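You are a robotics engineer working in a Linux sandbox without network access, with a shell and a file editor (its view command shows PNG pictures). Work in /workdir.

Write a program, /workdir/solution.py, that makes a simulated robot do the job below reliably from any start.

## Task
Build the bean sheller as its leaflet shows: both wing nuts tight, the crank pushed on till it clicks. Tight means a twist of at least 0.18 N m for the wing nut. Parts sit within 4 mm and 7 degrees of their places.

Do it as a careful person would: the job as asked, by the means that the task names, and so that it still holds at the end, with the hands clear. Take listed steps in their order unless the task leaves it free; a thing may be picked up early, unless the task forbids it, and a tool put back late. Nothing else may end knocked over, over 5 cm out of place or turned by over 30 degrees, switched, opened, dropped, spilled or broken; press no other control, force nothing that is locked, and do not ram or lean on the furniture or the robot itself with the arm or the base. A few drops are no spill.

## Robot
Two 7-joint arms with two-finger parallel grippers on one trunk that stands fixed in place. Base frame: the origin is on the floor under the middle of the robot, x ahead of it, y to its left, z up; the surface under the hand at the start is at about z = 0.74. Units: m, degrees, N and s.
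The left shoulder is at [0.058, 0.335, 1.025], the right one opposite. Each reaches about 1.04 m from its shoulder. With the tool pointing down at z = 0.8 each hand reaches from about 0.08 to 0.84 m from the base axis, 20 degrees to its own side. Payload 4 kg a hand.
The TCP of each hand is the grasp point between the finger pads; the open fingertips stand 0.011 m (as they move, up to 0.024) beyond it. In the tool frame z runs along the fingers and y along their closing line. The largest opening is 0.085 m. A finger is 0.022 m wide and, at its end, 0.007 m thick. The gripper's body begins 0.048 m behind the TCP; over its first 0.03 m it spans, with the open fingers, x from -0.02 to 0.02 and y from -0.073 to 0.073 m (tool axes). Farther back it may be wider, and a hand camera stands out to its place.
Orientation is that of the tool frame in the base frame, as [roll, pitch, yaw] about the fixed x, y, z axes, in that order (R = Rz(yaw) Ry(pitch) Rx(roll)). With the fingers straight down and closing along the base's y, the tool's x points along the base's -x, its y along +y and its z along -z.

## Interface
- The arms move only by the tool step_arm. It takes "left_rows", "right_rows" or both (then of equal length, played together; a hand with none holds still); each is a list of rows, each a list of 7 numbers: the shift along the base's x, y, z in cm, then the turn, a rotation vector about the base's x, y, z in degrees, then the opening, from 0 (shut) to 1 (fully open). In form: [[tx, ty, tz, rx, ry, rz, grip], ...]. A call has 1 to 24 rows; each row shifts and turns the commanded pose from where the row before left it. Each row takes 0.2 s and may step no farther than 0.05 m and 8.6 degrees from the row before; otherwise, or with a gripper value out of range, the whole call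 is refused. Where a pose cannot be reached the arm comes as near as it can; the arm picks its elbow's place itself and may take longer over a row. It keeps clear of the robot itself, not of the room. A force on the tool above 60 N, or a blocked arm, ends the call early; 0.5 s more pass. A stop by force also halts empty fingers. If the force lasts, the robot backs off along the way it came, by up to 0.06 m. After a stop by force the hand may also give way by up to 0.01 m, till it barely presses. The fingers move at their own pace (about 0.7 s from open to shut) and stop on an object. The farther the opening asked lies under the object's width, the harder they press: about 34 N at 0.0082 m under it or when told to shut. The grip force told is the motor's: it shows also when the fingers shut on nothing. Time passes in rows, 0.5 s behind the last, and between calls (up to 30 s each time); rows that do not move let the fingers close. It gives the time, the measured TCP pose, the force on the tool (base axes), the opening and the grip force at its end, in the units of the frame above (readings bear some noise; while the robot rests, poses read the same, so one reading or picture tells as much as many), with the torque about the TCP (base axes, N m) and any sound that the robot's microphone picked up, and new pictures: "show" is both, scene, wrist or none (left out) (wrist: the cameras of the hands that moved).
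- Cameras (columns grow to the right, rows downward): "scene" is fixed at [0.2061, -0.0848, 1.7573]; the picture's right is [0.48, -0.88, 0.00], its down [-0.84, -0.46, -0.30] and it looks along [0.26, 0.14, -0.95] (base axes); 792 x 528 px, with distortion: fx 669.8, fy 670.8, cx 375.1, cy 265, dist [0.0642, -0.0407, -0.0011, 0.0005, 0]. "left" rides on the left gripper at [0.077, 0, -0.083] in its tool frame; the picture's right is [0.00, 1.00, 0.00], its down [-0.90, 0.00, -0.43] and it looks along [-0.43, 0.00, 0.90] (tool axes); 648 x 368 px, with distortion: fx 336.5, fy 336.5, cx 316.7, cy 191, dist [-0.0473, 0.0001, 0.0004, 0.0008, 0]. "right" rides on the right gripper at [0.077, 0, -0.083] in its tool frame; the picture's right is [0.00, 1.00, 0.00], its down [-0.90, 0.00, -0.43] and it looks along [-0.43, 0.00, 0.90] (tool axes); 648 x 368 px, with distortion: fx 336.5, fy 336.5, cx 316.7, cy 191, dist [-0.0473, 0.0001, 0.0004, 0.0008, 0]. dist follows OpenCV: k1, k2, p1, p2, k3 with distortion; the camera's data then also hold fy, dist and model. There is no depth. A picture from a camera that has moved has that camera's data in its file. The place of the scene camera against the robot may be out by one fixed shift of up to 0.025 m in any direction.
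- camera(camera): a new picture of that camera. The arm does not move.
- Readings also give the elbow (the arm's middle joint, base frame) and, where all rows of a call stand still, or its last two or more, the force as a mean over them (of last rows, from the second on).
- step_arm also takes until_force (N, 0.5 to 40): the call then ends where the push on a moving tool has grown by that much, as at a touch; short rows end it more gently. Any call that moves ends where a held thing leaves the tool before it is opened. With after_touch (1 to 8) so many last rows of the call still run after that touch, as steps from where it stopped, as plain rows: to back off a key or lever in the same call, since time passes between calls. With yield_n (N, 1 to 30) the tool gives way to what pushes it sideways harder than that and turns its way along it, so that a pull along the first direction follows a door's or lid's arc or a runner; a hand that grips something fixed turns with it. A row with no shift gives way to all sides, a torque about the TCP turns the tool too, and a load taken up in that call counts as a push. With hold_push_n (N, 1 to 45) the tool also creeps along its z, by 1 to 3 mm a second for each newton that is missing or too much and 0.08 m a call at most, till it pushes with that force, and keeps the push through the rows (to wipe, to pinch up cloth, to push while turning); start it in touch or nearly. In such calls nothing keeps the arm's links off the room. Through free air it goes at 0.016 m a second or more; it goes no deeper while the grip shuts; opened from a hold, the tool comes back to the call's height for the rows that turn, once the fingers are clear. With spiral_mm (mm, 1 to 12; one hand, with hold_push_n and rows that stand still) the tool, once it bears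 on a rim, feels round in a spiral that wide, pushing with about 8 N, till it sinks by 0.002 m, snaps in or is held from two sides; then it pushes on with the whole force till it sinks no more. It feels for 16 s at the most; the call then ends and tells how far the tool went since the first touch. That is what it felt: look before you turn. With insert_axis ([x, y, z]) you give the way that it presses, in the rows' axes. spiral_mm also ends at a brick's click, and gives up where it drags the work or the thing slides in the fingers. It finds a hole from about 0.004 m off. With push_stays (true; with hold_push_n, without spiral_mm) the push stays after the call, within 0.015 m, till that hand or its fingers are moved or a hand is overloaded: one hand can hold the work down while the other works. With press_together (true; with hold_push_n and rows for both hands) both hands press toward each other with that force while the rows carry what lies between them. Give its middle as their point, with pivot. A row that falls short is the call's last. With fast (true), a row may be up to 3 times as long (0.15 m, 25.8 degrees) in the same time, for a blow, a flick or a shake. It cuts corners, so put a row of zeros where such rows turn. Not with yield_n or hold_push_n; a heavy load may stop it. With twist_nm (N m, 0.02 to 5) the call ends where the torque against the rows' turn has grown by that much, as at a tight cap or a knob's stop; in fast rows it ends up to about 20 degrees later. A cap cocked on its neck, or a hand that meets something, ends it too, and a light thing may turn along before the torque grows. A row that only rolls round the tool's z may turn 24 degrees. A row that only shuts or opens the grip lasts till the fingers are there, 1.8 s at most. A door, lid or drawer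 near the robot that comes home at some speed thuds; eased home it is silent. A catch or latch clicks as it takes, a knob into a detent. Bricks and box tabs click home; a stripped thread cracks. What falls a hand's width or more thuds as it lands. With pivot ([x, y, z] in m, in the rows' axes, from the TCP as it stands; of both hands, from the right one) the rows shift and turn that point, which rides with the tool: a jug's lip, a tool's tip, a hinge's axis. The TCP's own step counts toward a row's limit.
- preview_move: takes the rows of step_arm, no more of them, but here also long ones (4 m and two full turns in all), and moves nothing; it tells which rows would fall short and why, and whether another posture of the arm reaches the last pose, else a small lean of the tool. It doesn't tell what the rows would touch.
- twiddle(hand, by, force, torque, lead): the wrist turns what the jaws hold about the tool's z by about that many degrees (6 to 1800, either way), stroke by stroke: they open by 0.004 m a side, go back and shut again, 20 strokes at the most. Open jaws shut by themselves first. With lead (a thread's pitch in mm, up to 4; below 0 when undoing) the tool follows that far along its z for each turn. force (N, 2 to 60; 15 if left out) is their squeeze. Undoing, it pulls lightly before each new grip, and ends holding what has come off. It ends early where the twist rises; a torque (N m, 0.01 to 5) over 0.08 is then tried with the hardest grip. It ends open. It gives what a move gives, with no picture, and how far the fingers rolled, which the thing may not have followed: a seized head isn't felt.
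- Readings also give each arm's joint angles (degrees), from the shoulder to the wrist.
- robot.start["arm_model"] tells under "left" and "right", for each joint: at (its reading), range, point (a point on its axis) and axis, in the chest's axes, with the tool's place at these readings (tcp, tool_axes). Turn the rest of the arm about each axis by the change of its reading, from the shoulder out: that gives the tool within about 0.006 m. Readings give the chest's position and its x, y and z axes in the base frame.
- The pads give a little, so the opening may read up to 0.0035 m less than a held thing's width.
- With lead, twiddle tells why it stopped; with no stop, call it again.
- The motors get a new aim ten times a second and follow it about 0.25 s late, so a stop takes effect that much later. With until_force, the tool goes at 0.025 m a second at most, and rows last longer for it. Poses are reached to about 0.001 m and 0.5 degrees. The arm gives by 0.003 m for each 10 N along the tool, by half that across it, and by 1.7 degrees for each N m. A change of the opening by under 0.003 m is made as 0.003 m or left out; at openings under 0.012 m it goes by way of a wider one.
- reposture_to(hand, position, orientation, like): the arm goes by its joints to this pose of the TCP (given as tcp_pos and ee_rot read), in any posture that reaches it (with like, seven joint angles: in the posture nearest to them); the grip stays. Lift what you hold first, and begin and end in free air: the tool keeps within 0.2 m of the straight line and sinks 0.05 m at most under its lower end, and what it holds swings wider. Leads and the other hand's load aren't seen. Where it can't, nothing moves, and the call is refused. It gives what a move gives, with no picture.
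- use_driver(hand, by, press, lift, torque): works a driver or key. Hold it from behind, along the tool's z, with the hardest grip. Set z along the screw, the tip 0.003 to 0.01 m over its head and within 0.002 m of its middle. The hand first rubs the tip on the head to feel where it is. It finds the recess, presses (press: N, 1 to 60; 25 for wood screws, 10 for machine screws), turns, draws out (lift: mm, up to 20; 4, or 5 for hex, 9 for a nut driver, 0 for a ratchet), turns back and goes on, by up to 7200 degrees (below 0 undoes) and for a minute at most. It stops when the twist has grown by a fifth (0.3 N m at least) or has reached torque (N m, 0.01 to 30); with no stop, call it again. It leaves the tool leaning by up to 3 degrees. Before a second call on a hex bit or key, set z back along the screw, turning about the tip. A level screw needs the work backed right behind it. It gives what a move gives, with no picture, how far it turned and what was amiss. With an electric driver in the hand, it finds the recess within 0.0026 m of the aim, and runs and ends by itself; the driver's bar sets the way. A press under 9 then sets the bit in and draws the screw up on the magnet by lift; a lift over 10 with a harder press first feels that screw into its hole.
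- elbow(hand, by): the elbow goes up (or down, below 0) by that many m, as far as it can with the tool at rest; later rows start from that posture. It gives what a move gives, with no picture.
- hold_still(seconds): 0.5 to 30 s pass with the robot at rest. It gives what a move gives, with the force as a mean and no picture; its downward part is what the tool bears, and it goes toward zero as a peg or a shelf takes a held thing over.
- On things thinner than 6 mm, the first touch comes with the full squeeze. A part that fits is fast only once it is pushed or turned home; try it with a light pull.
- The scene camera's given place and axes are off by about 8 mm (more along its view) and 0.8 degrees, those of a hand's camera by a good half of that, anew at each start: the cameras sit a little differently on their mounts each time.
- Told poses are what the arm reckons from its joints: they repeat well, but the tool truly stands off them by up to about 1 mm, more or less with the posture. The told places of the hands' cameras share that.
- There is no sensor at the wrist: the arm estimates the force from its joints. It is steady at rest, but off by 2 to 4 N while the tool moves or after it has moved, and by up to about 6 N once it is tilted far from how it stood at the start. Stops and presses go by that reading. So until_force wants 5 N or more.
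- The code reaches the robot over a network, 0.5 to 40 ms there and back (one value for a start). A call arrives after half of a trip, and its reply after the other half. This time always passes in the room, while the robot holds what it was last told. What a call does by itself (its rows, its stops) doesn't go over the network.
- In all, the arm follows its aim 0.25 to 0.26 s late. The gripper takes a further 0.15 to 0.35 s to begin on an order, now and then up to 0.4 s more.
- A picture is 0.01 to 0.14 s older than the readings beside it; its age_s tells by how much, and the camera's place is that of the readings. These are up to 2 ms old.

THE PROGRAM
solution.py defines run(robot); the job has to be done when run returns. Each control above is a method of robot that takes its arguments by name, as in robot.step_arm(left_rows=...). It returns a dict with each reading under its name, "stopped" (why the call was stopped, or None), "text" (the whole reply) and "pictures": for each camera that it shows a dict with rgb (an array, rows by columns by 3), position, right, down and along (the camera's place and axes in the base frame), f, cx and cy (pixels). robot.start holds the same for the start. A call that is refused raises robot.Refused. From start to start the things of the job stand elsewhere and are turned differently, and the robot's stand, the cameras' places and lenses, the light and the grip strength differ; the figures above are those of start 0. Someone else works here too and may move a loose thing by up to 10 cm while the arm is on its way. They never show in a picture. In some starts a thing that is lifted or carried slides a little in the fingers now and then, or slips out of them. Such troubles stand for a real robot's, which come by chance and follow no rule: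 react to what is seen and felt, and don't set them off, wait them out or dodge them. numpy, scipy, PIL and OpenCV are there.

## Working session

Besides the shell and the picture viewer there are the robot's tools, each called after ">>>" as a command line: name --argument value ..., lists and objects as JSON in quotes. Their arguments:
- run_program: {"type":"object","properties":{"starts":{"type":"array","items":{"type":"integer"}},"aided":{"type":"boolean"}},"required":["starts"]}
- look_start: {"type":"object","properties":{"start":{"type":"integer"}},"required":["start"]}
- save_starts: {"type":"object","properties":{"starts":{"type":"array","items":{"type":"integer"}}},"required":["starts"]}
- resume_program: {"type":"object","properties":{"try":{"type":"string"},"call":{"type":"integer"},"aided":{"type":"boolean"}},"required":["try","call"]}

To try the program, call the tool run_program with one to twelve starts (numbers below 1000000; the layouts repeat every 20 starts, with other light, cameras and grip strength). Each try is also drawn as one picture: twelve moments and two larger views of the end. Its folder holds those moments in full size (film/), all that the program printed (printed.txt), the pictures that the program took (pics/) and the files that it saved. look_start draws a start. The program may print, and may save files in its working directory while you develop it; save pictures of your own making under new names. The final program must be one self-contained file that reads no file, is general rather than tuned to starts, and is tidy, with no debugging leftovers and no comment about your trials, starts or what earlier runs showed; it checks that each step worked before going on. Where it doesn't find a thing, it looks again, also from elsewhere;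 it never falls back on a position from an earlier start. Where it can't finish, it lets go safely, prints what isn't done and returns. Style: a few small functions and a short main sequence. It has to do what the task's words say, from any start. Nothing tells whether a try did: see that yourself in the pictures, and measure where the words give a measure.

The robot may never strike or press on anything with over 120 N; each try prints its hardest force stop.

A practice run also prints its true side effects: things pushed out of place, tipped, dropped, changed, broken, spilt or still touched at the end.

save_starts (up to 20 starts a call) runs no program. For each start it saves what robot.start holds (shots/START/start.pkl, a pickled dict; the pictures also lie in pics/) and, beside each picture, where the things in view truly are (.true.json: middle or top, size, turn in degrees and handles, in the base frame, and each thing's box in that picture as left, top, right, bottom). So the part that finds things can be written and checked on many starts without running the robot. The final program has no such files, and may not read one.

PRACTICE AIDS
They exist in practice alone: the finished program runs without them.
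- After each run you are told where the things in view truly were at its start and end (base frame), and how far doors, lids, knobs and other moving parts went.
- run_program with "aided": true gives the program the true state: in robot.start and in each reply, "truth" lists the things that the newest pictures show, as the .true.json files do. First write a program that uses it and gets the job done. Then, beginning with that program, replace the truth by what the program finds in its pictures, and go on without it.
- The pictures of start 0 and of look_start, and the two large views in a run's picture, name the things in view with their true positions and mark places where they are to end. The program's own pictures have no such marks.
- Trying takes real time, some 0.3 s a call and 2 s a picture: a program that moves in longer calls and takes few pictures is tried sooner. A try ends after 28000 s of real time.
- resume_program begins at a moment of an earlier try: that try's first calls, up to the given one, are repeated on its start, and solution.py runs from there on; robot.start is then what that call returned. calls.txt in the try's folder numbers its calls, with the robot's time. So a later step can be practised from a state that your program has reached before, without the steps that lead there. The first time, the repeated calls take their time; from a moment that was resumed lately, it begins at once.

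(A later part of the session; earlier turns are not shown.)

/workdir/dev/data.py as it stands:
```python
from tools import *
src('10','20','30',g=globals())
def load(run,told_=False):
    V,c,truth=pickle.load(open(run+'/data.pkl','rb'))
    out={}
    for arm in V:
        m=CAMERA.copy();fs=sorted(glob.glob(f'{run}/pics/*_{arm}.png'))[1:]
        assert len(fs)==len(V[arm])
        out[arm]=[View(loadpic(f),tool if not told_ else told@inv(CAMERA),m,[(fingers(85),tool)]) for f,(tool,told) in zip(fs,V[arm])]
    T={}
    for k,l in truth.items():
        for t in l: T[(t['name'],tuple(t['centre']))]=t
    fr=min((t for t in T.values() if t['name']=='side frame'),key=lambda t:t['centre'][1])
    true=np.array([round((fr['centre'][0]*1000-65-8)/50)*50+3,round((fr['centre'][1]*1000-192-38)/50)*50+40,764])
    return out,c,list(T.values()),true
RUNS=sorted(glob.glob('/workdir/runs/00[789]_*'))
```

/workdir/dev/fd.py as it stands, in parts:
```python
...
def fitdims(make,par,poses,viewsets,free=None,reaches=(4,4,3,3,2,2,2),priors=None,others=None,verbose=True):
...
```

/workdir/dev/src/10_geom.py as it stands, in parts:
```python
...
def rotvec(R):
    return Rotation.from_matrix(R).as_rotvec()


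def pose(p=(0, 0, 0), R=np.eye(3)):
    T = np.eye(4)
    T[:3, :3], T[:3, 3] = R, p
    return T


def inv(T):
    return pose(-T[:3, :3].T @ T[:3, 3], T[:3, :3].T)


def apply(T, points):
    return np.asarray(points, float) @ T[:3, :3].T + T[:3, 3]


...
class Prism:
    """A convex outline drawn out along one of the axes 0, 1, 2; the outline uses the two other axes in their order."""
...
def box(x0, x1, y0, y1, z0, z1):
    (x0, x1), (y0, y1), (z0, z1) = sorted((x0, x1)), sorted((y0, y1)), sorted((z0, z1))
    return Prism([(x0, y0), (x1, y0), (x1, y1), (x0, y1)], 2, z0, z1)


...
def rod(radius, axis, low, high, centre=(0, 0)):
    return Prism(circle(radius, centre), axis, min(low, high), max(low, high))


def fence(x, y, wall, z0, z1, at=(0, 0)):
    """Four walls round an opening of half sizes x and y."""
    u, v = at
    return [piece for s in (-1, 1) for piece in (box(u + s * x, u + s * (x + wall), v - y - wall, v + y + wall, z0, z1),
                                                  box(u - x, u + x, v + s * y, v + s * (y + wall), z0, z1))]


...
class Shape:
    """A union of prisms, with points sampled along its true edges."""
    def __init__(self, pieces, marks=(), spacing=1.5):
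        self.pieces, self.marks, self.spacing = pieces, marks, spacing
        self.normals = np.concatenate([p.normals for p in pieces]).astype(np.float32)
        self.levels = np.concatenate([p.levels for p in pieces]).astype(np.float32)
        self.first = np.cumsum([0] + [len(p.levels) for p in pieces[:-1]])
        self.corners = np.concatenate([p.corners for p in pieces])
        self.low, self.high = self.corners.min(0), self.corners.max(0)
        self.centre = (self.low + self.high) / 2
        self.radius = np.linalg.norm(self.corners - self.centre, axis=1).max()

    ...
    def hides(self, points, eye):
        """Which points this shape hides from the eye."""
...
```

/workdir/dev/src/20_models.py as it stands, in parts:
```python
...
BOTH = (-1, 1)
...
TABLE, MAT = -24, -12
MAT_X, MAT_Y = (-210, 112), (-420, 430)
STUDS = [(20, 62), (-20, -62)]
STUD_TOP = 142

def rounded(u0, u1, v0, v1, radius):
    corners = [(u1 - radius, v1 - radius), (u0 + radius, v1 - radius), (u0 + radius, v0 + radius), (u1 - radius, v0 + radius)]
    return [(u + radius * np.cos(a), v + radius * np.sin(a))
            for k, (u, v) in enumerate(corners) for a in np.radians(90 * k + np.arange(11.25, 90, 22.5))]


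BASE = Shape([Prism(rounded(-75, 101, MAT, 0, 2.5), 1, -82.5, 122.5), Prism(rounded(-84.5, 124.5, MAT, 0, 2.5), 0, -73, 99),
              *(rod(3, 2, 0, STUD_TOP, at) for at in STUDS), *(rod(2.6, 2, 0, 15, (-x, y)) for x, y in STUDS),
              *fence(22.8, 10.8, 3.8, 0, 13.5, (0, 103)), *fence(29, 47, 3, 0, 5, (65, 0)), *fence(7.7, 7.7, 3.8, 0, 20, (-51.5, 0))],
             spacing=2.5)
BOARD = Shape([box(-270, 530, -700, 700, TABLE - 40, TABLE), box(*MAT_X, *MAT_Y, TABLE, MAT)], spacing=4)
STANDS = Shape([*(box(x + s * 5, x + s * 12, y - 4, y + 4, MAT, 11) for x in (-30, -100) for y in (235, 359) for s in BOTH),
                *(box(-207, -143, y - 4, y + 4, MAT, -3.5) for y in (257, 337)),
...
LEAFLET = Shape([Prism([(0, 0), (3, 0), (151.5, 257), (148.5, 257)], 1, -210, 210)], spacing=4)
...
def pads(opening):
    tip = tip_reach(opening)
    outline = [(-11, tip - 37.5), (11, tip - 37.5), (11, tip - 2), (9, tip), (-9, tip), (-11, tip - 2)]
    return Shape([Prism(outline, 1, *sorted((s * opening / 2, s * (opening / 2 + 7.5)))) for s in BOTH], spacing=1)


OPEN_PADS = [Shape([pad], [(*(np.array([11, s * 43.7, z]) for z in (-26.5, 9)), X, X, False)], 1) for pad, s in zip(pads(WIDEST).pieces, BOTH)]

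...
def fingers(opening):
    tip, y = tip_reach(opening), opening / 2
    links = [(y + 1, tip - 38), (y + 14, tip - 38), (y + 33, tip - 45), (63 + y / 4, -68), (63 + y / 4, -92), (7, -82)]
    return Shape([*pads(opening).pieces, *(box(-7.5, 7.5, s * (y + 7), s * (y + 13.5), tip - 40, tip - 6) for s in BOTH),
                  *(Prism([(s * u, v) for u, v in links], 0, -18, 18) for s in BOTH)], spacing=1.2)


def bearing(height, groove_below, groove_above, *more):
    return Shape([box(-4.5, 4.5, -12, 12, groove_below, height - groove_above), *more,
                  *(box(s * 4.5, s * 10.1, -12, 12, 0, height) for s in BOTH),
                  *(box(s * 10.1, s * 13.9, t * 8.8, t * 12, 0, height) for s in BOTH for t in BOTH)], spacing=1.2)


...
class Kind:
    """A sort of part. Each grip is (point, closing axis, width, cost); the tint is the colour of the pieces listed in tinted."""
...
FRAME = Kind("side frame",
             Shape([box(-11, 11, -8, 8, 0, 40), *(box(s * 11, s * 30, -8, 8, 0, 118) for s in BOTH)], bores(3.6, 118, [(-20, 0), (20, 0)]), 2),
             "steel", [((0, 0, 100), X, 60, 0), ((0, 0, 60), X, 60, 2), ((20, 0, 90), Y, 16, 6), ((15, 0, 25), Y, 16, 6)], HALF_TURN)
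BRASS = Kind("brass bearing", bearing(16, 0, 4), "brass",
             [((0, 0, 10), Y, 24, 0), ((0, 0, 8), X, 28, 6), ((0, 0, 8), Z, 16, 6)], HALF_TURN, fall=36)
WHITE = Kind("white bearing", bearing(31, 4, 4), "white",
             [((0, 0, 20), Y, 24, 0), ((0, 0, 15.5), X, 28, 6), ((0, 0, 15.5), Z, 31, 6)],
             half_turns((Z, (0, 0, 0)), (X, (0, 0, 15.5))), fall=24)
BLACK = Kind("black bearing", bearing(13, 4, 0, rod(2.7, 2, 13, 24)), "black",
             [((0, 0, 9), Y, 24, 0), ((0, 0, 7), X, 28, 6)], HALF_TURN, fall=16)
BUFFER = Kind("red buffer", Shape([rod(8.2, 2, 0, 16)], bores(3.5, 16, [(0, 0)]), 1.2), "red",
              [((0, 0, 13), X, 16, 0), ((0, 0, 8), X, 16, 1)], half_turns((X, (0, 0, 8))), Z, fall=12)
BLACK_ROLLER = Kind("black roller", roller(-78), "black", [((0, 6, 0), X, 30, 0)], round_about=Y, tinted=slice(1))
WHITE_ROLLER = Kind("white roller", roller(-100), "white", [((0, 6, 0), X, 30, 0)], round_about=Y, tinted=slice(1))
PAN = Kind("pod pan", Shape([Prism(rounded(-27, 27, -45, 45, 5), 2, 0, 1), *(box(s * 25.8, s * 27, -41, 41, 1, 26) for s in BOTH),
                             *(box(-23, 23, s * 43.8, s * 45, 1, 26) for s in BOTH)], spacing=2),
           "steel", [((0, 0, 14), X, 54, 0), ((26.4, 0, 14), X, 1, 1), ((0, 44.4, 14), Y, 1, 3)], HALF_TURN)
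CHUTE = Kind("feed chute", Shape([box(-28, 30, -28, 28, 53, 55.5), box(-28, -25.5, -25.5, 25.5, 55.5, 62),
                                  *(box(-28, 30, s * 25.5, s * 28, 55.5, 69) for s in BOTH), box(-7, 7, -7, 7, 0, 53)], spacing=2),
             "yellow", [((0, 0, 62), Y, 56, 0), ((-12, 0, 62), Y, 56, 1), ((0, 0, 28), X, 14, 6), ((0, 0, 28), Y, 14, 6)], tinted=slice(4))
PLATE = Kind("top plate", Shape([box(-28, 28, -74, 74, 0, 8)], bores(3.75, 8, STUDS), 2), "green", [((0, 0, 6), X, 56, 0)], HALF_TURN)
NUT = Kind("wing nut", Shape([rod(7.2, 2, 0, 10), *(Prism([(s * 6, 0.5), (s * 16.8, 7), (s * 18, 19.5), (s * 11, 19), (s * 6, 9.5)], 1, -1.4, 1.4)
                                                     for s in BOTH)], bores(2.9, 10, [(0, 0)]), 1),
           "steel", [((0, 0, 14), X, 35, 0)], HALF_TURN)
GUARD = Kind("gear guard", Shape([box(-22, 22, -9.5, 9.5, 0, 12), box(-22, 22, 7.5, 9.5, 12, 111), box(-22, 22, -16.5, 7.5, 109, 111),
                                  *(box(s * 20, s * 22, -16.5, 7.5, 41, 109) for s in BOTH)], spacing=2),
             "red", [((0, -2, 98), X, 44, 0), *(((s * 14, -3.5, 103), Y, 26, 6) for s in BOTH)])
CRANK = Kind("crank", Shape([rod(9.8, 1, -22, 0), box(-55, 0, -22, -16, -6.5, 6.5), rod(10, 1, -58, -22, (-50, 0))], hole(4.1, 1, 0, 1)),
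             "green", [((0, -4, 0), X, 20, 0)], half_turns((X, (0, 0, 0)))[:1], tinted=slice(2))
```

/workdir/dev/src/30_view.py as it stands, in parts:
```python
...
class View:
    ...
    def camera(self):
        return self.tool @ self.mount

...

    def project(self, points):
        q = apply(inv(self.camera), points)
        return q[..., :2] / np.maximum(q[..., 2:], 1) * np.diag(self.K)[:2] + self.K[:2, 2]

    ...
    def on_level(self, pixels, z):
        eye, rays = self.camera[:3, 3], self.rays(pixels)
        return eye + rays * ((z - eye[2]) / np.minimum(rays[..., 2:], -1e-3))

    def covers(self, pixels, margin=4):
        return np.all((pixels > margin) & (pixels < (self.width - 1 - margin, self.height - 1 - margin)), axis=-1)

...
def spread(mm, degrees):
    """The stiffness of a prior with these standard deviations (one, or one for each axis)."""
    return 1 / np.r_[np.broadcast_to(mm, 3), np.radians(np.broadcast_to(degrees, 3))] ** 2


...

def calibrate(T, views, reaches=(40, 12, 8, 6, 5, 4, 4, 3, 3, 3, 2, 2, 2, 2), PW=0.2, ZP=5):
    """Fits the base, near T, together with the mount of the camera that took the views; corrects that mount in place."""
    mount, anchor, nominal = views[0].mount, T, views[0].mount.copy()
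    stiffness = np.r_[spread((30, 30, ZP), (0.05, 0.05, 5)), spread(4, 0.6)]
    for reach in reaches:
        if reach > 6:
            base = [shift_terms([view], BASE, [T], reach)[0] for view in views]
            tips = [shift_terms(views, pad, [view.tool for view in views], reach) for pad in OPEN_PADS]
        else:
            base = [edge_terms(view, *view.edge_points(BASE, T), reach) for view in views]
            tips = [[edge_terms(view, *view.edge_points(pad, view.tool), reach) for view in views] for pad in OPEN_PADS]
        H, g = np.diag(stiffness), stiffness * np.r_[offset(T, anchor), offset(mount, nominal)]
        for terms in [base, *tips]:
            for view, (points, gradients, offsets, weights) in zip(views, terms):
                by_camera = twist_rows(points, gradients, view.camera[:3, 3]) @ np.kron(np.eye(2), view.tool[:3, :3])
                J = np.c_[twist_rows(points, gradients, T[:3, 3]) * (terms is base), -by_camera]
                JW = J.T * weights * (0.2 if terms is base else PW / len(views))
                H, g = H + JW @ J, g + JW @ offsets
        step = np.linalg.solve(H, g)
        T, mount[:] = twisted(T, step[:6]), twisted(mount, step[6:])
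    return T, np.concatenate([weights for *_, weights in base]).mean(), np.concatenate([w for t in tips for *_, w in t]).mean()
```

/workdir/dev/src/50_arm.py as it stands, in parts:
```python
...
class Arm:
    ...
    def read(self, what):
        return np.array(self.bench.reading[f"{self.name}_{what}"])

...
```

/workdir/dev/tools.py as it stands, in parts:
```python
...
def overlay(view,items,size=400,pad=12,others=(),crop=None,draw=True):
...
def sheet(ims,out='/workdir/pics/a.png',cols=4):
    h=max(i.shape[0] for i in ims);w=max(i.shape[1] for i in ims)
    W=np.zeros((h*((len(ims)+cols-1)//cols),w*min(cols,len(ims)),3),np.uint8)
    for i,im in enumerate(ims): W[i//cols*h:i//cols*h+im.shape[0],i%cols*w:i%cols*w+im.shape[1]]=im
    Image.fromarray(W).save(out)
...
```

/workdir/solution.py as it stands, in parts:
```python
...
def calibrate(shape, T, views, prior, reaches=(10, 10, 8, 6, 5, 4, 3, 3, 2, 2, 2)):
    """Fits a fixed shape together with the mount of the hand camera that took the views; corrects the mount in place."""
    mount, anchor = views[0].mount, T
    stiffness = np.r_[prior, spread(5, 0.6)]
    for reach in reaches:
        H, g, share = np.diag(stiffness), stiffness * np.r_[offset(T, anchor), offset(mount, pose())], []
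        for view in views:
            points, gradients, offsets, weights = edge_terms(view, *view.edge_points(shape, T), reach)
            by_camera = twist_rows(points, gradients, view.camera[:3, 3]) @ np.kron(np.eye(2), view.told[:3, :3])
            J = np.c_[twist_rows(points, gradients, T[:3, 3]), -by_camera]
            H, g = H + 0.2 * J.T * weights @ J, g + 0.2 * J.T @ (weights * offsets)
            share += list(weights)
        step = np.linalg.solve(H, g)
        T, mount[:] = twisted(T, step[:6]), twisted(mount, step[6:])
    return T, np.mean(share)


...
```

View /workdir/pics/a.png

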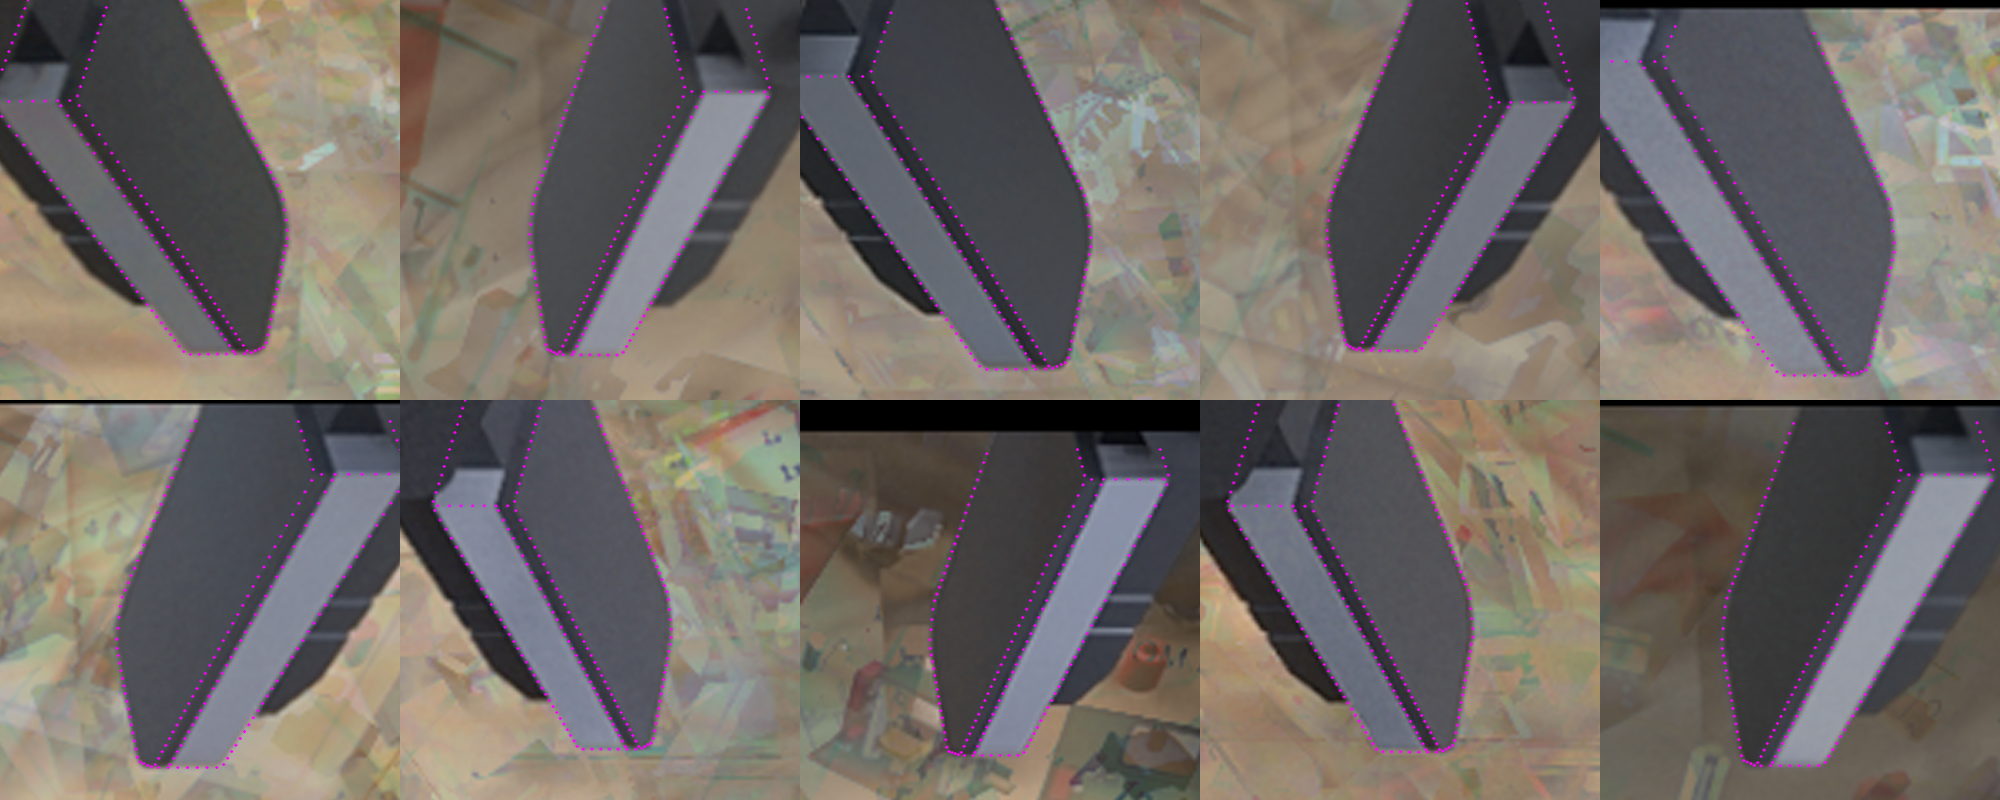

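```bash
cd /workdir/dev; python - <<'E'
s=open('src/20_models.py').read()
i=s.index('BASE = Shape');j=s.index('BOARD = ')
s=s[:i]+'''BASE = Shape([Prism(rounded(-75, 102, MAT, 0, 2.5), 1, -83, 123), Prism(rounded(-85, 125, MAT, 0, 2.5), 0, -73, 100),
              *(rod(2.75, 2, 0, STUD_TOP, at) for at in STUDS), *(rod(2.6, 2, 0, 13.5, (-x, y)) for x, y in STUDS),
              *fence(22.7, 10.7, 4, 0, 12, (0, 104)), *fence(30, 46.3, 3.3, 0, 6, (64.6, 0)), *fence(7.6, 7.6, 4, 0, 18, (-52, 0))],
             spacing=2.5)
'''+s[j:]
s=s.replace('STUD_TOP = 142','STUD_TOP = 141')
s=s.replace('''[(-11, tip - 37.5), (11, tip - 37.5), (11, tip - 2), (9, tip), (-9, tip), (-11, tip - 2)]''','''[(-10.85, tip - 37.2), (10.85, tip - 37.2), (10.85, tip - 3), (7.85, tip), (-7.85, tip), (-10.85, tip - 3)]''').replace('opening / 2 + 7.5','opening / 2 + 6.7')
s=s.replace('np.array([11, s * 43.7, z]) for z in (-26.5, 9)','np.array([10.85, s * 43.95, z]) for z in (-26, 8)')
open('src/20_models.py','w').write(s)
s=open('src/30_view.py').read()
s=s.replace('spread(4, 0.6)]','spread(5, 0.6)]')
open('src/30_view.py','w').write(s)
E
cat > c6.py <<'E'
from fd import *
res={};D=[load(run) for run in RUNS];A=[];VS=[];OS=[]
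for run,(V,c,T,true) in zip(RUNS,D):
    for arm in V:
        vs=V[arm][:4] if arm=='left' else V[arm][:3]
        o,sh,sp=calibrate(pose(c),vs,PW=0.4)
        A.append([*(o[:3,3]-true),np.degrees(rotvec(o[:3,:3]))[2],sh,sp])
        res[run,arm]=(o,vs[0].mount.copy())
        for v in V[arm]:
            v.tool=inv(o)@v.tool;v.blockers=[(fingers(85),v.tool)]
    for t in T:
        if t['name'] in('side frame','black roller','white roller','top plate') and run==RUNS[1]: print(t['name'],np.array(t['centre'])*1000-true)
print(np.array(A).T)
pickle.dump(res,open('cal.pkl','wb'))
def mat(x0,x1,y0,y1): return Shape([box(x0,x1,y0,y1,TABLE,MAT)],spacing=5)
sets=[[v] for V,*_ in D for a in V for v in V[a][3:]][::2]
par,po=fitdims(mat,dict(x0=-205,x1=117,y0=-422,y1=428),[pose()]*len(sets),sets,priors=[spread(.5,.1)]*len(sets),reaches=(8,6,4,3,3,2,2))
def stands(x1,x2,y1,y2,a,b,w,h,bx,bl,by1,by2,bh,gx,gy,gh,cx,cy,ch):
    return Shape([*(box(x+s*a,x+s*b,y-w,y+w,MAT,h) for x in (x1,x2) for y in (y1,y2) for s in BOTH),
                *(box(bx-bl,bx+bl,y-4,y+4,MAT,bh) for y in (by1,by2)),*fence(22.7,10.7,4,MAT,gh,(gx,gy)),*fence(7.6,7.6,4,MAT,ch,(cx,cy))])
sets=[[v] for V,*_ in D for v in V['left'][4:]]
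oth=[(BLACK_ROLLER.shape,pose((-25,295,8))),(WHITE_ROLLER.shape,pose((-95,295,8))),(PLATE.shape,pose((-170,295,-3)))]
p=dict(x1=-25,x2=-95,y1=233,y2=357,a=5,b=12,w=4,h=11,bx=-170,bl=32,by1=255,by2=335,bh=-3.5,gx=70,gy=316,gh=-4,cx=70,cy=395,ch=8)
p,po=fitdims(stands,p,[pose()]*len(sets),sets,priors=[spread(.5,.1)]*len(sets),reaches=(4,3,3,2,2),others=[oth]*len(sets))
sheet([overlay(s[0],[(stands(**p),T)]+oth,size=640,pad=0) for s,T in list(zip(sets,po))[5:11]],cols=3)
E
time python c6.py
```

```text
side frame [ 70. 190.  47.]
side frame [ 70. 250.  47.]
black roller [-26. 307.   8.]
white roller [-96. 296.   8.]
top plate [-170.  295.    1.]
[[-0.17 -0.19 -0.17  0.19  0.45 -0.47 -0.15 -0.36  0.08 -0.34 -0.15 -0.91 -0.32 -0.61 -0.32  0.71 -0.61  0.73 -0.08  0.1  -0.05  0.73]
 [ 0.41 -0.67  0.18  0.01 -0.42  0.5  -0.99 -0.26  0.44  0.5  -0.02 -0.93  0.28 -0.4   0.38  0.93  0.48 -0.26  0.17 -0.46 -0.05 -0.69]
 [ 0.65 -0.06  1.    0.74  1.2   0.57 -1.09  0.25  0.17 -0.08  0.83  0.18  0.69 -0.34  0.24  0.44  0.19  0.39  0.24  0.04  0.9   0.27]
 [ 0.03 -0.11 -0.15 -0.01  0.21  0.02  0.14 -0.02  0.04  0.03 -0.02 -0.01 -0.03 -0.03  0.19 -0.08  0.54 -0.03 -0.04 -0.05 -0.31 -0.07]
 [ 0.54  0.53  0.56  0.54  0.52  0.53  0.45  0.56  0.53  0.49  0.48  0.41  0.56  0.49  0.52  0.48  0.56  0.52  0.52  0.53  0.58  0.46]
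 [ 0.73  0.7   0.74  0.76  0.73  0.74  0.59  0.79  0.76  0.71  0.75  0.68  0.76  0.68  0.74  0.68  0.69  0.71  0.71  0.71  0.7   0.61]]
share 0.28 {'x0': -202.49, 'x1': 122.56, 'y0': -422.83, 'y1': 432.46}
share 0.54 {'x1': -24.99, 'x2': -94.9, 'y1': 233.07, 'y2': 356.86, 'a': 4.68, 'b': 10.25, 'w': 3.71, 'h': 9.99, 'bx': -169.89, 'bl': 29.88, 'by1': 255.08, 'by2': 335.22, 'bh': -5.72, 'gx': 69.88, 'gy': 316.81, 'gh': -3.17, 'cx': 69.77, 'cy': 394.84, 'ch': 5.06}
real	0m31.626s
user	0m38.732s
sys	0m1.390s
```

View /workdir/pics/a.png

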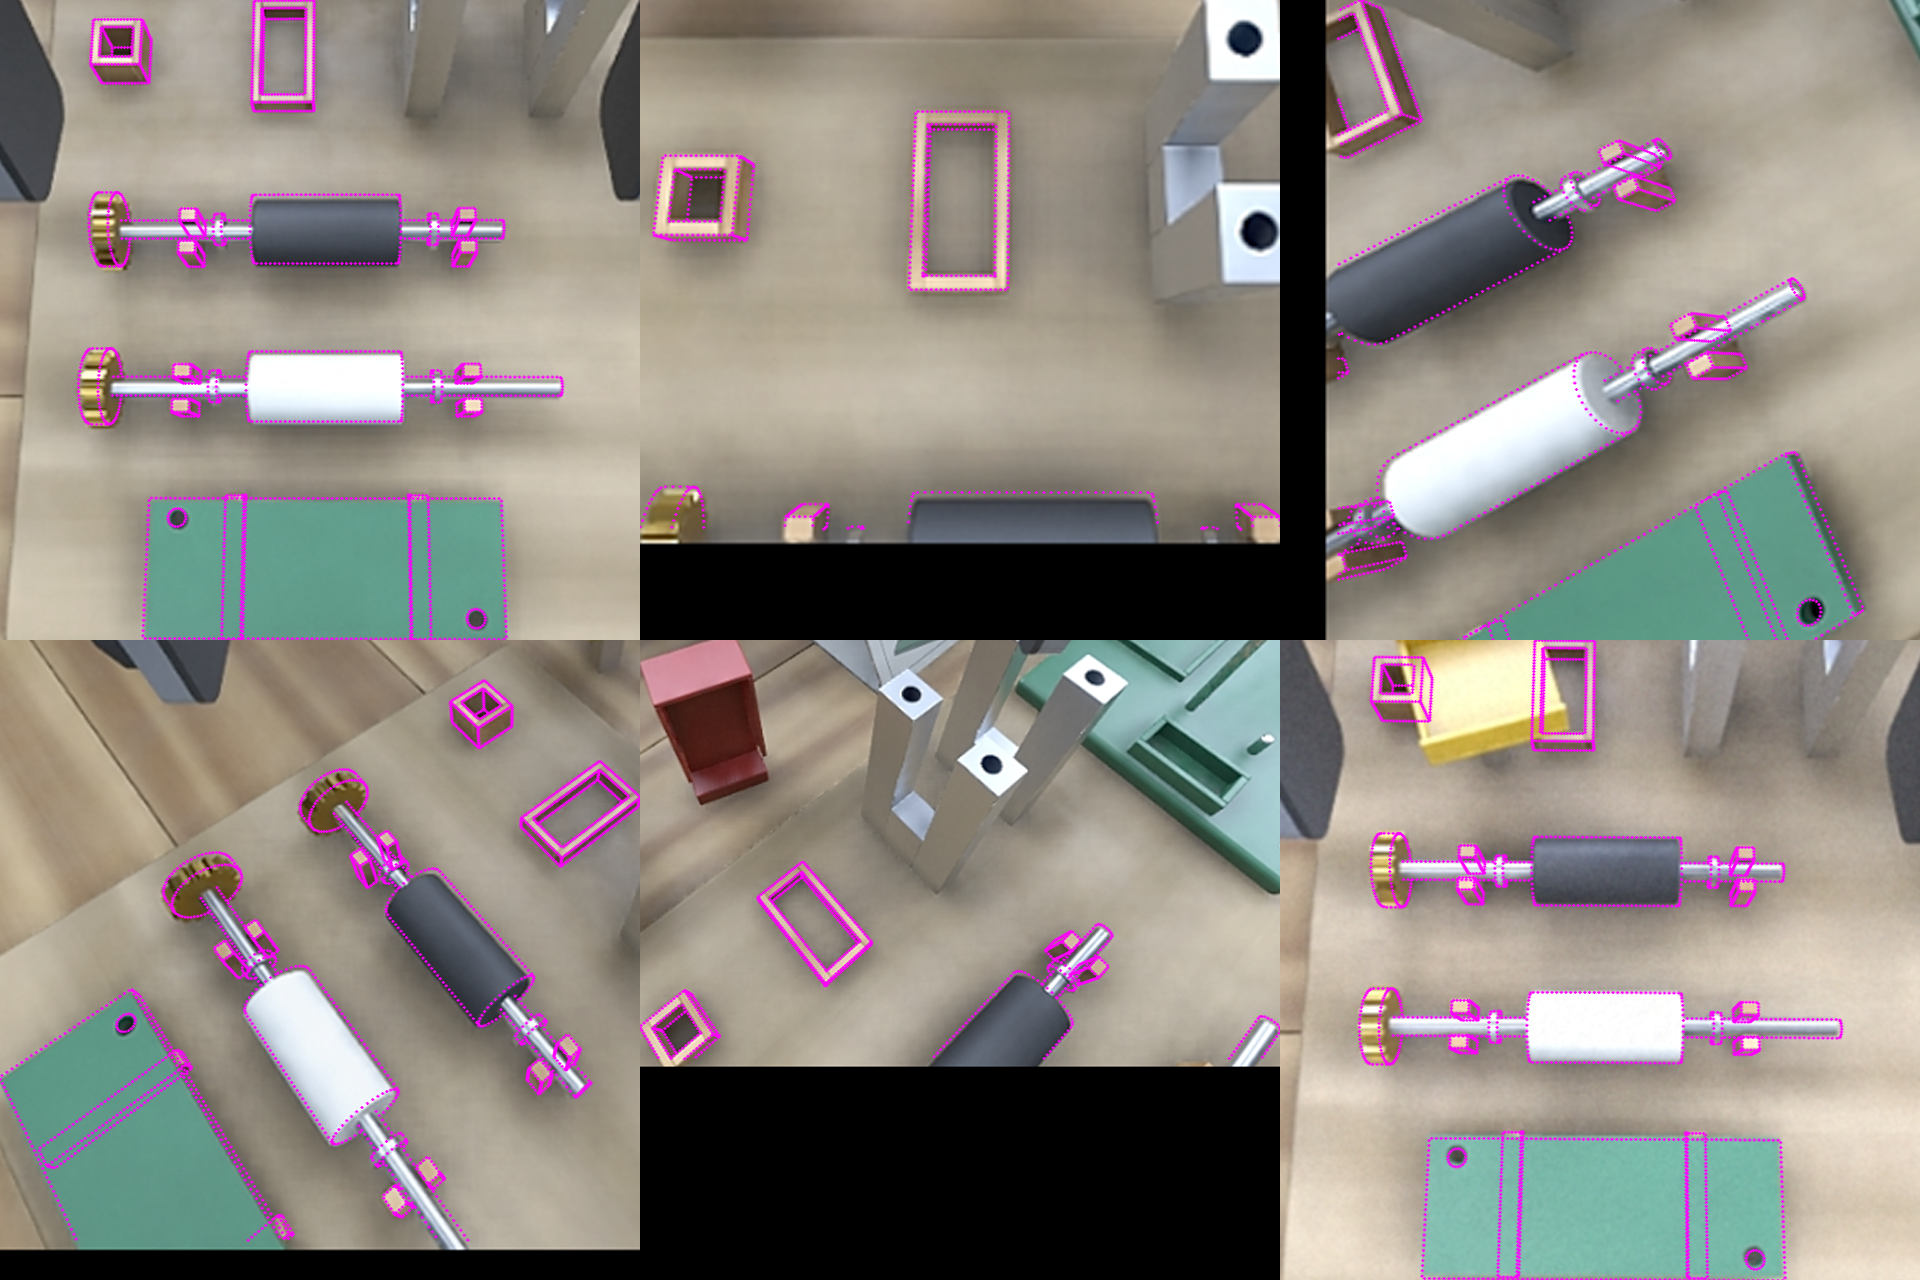

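```bash
cd /workdir/dev; python - <<'E'
s=open('src/20_models.py').read()
i=s.index('STANDS = Shape');j=s.index('ROOM = ')
s=s[:i]+'''STANDS = Shape([*(box(x + s * 4.7, x + s * 10.3, y - 4, y + 4, MAT, 10) for x in (-25, -95) for y in (233, 357) for s in BOTH),
                *(box(-200, -140, y - 4, y + 4, MAT, -4) for y in (255, 335)),
                *fence(22.7, 10.7, 4, MAT, -3, (70, 317)), *fence(7.6, 7.6, 4, MAT, 5, (70, 395))])
'''+s[j:]
s=s.replace("(-210, 112), (-420, 430)","(-203, 122), (-423, 432)")
open('src/20_models.py','w').write(s)
E
cat >> data.py <<'E'
def bench(run):
    V,c,T,true=load(run)
    res=pickle.load(open('/workdir/dev/cal.pkl','rb'))
    for arm in V:
        if (run,arm) not in res:
            o=calibrate(pose(c),V[arm][:4] if arm=='left' else V[arm][:3])[0];res[run,arm]=(o,V[arm][0].mount.copy());pickle.dump(res,open('/workdir/dev/cal.pkl','wb'))
        o,m=res[run,arm];V[arm][0].mount[:]=m
        for v in V[arm]: v.tool=inv(o)@v.tool;v.blockers=[(fingers(85),v.tool)]
    for t in T: t['p']=np.array(t['centre'])*1000-true
    return V,T
E
cat > s1.py <<'E'
from data import *
import collections
S=collections.defaultdict(list);ims=[]
for run in RUNS:
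    V,T=bench(run)
    for v in V['left'][4:]+V['right'][3:]:
        L=np.log(cv2.GaussianBlur(v.rgb.astype(np.float32),(0,0),1)+6);r,g,b=cv2.split(L)
        F=np.dstack([r-g,g-b,(r+g+b)/3])
        small=cv2.resize(F,None,fx=1/8,fy=1/8,interpolation=cv2.INTER_AREA)
        px=np.stack(np.meshgrid(np.arange(4,648,8),np.arange(4,368,8)),-1);P=v.on_level(px,MAT).reshape(-1,3)
        ok=(P[:,0]>-260)&(P[:,0]<400)&(abs(P[:,1])<600)&((P[:,0]<120)|(abs(P[:,1])>300))&((abs(P[:,1]-20)>130)|(P[:,0]<-90))&~fingers(85).hides(apply(inv(v.tool),P),v.mount[:3,3])
        ref=np.median(small.reshape(-1,3)[ok],0)
        onmat=(P[:,0]>-200)&(P[:,0]<118)&(abs(P[:,1])<420)
        from scipy.ndimage import median_filter
        loc=median_filter(small[...,2],11)
        G=small-ref;G[...,2]=small[...,2]-loc
        S['ref'].append(ref);S['mat']+=list(G.reshape(-1,3)[ok&onmat]);S['table']+=list(G.reshape(-1,3)[ok&~onmat])
        for t in T:
            if t['tilt']>5 and t['name'] in('gear guard',) : pass
            p=t['p']+(0,0,{'feed chute':22,'gear guard':0}.get(t['name'],0))
            if t['name']=='side frame': p=p+(25,0,59)
            q=v.project(p)
            if v.covers(q,12) and not fingers(85).hides(apply(inv(v.tool),p[None]),v.mount[:3,3])[0]:
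                x,y=np.round(q).astype(int);k=1 if t['name']=='side frame' else 3 if t['name']=='wing nut' else 5
                f=F[y-k:y+k+1:2,x-k:x+k+1:2].reshape(-1,3)-(ref[0],ref[1],loc[y//8,x//8]);S[t['name']]+=list(f)
for k,v in S.items():
    P=np.percentile(v,[3,15,50,85,97],axis=0);print('%-14s'%k,len(v),'rg',P[:,0],'gb',P[:,1],'L',P[:,2])
E
python s1.py
```

```text
ref            110 rg [0.01 0.08 0.12 0.16 0.19] gb [0.07 0.12 0.15 0.21 0.26] L [4.04 4.61 4.87 5.03 5.14]
mat            137932 rg [-0.56 -0.07 -0.02  0.01  0.06] gb [-0.23 -0.08 -0.02  0.02  0.09] L [-0.47 -0.12  0.01  0.1   0.25]
table          108564 rg [-0.05 -0.    0.04  0.08  0.11] gb [-0.12 -0.01  0.05  0.09  0.16] L [-0.38 -0.12  0.    0.12  0.26]
black roller   1296 rg [-0.19 -0.17 -0.16 -0.14 -0.12] gb [-0.3  -0.29 -0.27 -0.24 -0.22] L [-0.71 -0.57 -0.4  -0.24  0.07]
white roller   1188 rg [-0.14 -0.13 -0.11 -0.09 -0.07] gb [-0.23 -0.19 -0.15 -0.12 -0.09] L [0.45 0.47 0.57 0.67 0.72]
top plate      1224 rg [-0.75 -0.72 -0.63 -0.57 -0.52] gb [-0.04 -0.02  0.01  0.07  0.1 ] L [-0.04 -0.02 -0.    0.01  0.02]
pod pan        1188 rg [-0.21 -0.18 -0.15 -0.13 -0.07] gb [-0.32 -0.27 -0.23 -0.16 -0.09] L [-0.06  0.08  0.27  0.49  0.66]
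side frame     252 rg [-0.22 -0.2  -0.16 -0.1  -0.09] gb [-0.34 -0.29 -0.19 -0.14 -0.12] L [-0.6   0.19  0.56  0.76  0.85]
gear guard     1260 rg [-0.03  0.37  0.73  0.92  1.01] gb [-0.31 -0.28 -0.13  0.06  0.12] L [-1.33 -0.89 -0.4   0.1   0.47]
feed chute     1332 rg [-0.1  -0.07  0.01  0.05  0.07] gb [0.1  0.22 0.45 0.8  0.92] L [0.04 0.1  0.25 0.42 0.5 ]
brass bearing  3168 rg [-0.11 -0.06  0.04  0.12  0.2 ] gb [-0.03  0.26  0.47  0.62  0.92] L [-1.05 -0.66 -0.17  0.38  0.63]
white bearing  3168 rg [-0.21 -0.18 -0.14 -0.09 -0.05] gb [-0.3  -0.26 -0.19 -0.13 -0.08] L [-0.16  0.14  0.54  0.69  0.92]
red buffer     2952 rg [0.49 0.68 0.81 1.03 1.34] gb [-0.31 -0.19 -0.13 -0.06  0.03] L [-1.83 -1.14 -0.46 -0.19 -0.01]
wing nut       272 rg [-0.21 -0.17 -0.13 -0.07 -0.01] gb [-0.31 -0.26 -0.2  -0.14 -0.05] L [-0.59 -0.35 -0.02  0.31  0.44]
black bearing  3276 rg [-0.25 -0.22 -0.19 -0.16 -0.12] gb [-0.41 -0.37 -0.31 -0.28 -0.25] L [-1.26 -0.9  -0.6  -0.42 -0.26]
```

```bash
cd /workdir/dev; python - <<'E'
s=open('src/30_view.py').read()
s=s.replace('''    def project(self, points):''','''    def tints(self, plain):
        """How much each pixel has each tint, from -1 to 1, judged against the bare wood among the plain pixels round it."""
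        r, g, b = cv2.split(np.log(cv2.GaussianBlur(self.rgb.astype(np.float32), (0, 0), 0.8) + 6))
        colour = cv2.merge([r - g, g - b, (r + g + b) / 3])
        small, plain = colour[2::4, 2::4], plain[2::4, 2::4] > 0
        usual = np.median(small[plain], axis=0) if plain.sum() > 200 else np.float32([0.12, 0.15, 4.8])
        wood = np.dstack([small - usual, np.ones_like(small[..., 0])]) * (plain & (np.abs(small - usual)[..., :2].sum(2) < 0.18))[..., None]
        wood = cv2.resize(cv2.GaussianBlur(wood, (0, 0), 7), (self.width, self.height))
        red, yellow, light = cv2.split(colour - usual - wood[..., :3] / (wood[..., 3:] + 0.03))
        grey = np.minimum((-red - yellow - 0.14) / 0.08, (red + 0.38) / 0.08)
        tints = {"red": (red - 0.3) / 0.15, "green": (-red - 0.35) / 0.1, "yellow": (yellow - 0.17) / 0.1, "steel": np.maximum(grey, -0.3),
                 "white": np.minimum(grey, (light + 0.15) / 0.15), "black": np.minimum(grey, (-light - 0.1) / 0.15)}
        return {name: np.clip(value, -1, 1) for name, value in tints.items()}

    def outline(self, solids):
        """A mask of the pixels that the solids cover."""
        mask = np.zeros((self.height, self.width), np.uint8)
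        for shape, T in solids:
            ahead = apply(inv(self.camera) @ T, shape.corners)[:, 2] > 10
            pixels = np.clip(self.project(apply(T, shape.corners)) * 16, -2 ** 18, 2 ** 18).astype(np.int32)
            for corners, front in zip(np.split(pixels, shape.starts), np.split(ahead, shape.starts)):
                if front.any():
                    cv2.fillConvexPoly(mask, cv2.convexHull(corners[front]), 1, shift=4)
        return mask

    def gather(self, maps, layers, points, shifts):
        """The values of the maps' layers at the points: a row for each point and a column for each shift of it."""
        q, moves = apply(inv(self.camera), points).astype(np.float32), (shifts @ self.camera[:3, :3]).astype(np.float32)
        depth = np.maximum(q[:, 2:] + moves[:, 2], 1)
        u, v = ((q[:, k:k + 1] + moves[:, k]) / depth * float(self.K[k, k]) + float(self.K[k, 2]) for k in (0, 1))
        v = np.clip(v, 0, self.height - 1) + np.float32(layers * self.height).reshape(-1, 1)
        return cv2.remap(maps.reshape(-1, self.width), u, v, cv2.INTER_LINEAR) if len(points) else u

    def project(self, points):''')
s=s.replace(", PW=0.2, ZP=5","").replace("(30, 30, ZP)","(30, 30, 5)").replace("PW / len","0.4 / len").replace(", np.concatenate([w for t in tips for *_, w in t]).mean()","")
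open('src/30_view.py','w').write(s)
s=open('src/10_geom.py').read()
s=s.replace('''        self.low, self.high = self.corners''','''        self.starts = np.cumsum([len(p.corners) for p in pieces[:-1]], dtype=int)
        self.low, self.high = self.corners''')
open('src/10_geom.py','w').write(s)
s=open('src/20_models.py').read()
s=s.replace('BRASS = Kind("brass bearing", bearing(16, 0, 4), "brass"','BRASS = Kind("brass bearing", bearing(16, 0, 4), "yellow"')
open('src/20_models.py','w').write(s)
E
cat > r1.py <<'E'
from data import *
for k in (FRAME,BRASS,WHITE,BLACK,BUFFER,BLACK_ROLLER,PAN,CHUTE,PLATE,NUT,GUARD,CRANK): print(k.name,len(k.shape.lines),[tuple(np.round(u,2).tolist()) for u in k.rests])
V,T=bench(RUNS[5]);ims=[]
for v in (V['right'][4],V['right'][3],V['left'][5]):
    free=1-v.outline([(BASE,pose()),*v.blockers,(LEAFLET,pose((165,-20,TABLE)))])
    t0=time.time();t=v.tints(free);print(time.time()-t0)
    ims.append((v.rgb*(0.5+0.5*free[...,None])).astype(np.uint8)[::-1,::-1])
    ims.append((np.dstack([t['red'],t['green'],t['yellow']])*127+128).astype(np.uint8)[::-1,::-1])
    ims.append((np.dstack([t['white'],t['steel'],t['black']])*127+128).astype(np.uint8)[::-1,::-1])
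sheet(ims,cols=3)
E
python r1.py
```

```text
side frame 660 [(-0.0, 1.0, -0.0), (-1.0, 0.0, 0.0), (0.0, 0.0, 1.0), (0.0, 0.0, -1.0)]
brass bearing 448 [(0.0, 0.0, 1.0), (0.0, -0.0, -1.0), (0.0, -1.0, 0.0), (-1.0, 0.0, 0.0)]
white bearing 696 [(-0.0, 1.0, 0.0), (-1.0, 0.0, -0.0), (0.0, 0.0, -1.0)]
black bearing 644 [(0.0, 0.0, 1.0), (0.0, -1.0, 0.0), (0.0, -0.76, -0.64), (-0.7, 0.0, -0.71), (-1.0, 0.0, 0.0), (-0.0, -0.0, -1.0)]
red buffer 380 [(-0.0, -0.0, 1.0), (-0.45, 0.89, -0.0)]
black roller 2160 [(-0.16, 0.01, -0.99), (-0.07, -0.99, 0.15), (-0.0, 1.0, -0.0)]
pod pan 1016 [(0.0, 0.0, 1.0), (0.0, 0.0, -1.0), (-1.0, 0.0, 0.0), (0.0, 1.0, -0.0)]
feed chute 616 [(0.93, 0.0, 0.37), (0.0, 0.93, 0.37), (0.0, -0.93, 0.37), (-0.92, 0.0, 0.4), (-0.0, -0.0, -1.0), (0.0, 0.0, 1.0)]
top plate 504 [(0.0, 0.0, 1.0), (-0.0, -0.0, -1.0), (1.0, -0.0, -0.0), (-0.0, 1.0, -0.0)]
wing nut 488 [(0.0, 0.0, 1.0), (-0.16, 0.99, 0.0), (-0.16, -0.99, -0.0), (0.0, 0.85, -0.52), (-0.0, -0.0, -1.0)]
gear guard 672 [(-0.0, -1.0, -0.0), (0.0, 1.0, -0.0), (1.0, -0.0, -0.0), (-1.0, -0.0, -0.0), (0.0, 0.0, 1.0), (0.0, 0.0, -1.0)]
crank 1082 [(-0.0, -0.0, 1.0), (-0.0, 0.0, -1.0), (0.33, -0.94, -0.0), (-0.56, 0.78, 0.29), (-0.56, 0.78, -0.29)]
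0.03265261650085449
0.01704263687133789
0.010779380798339844
```

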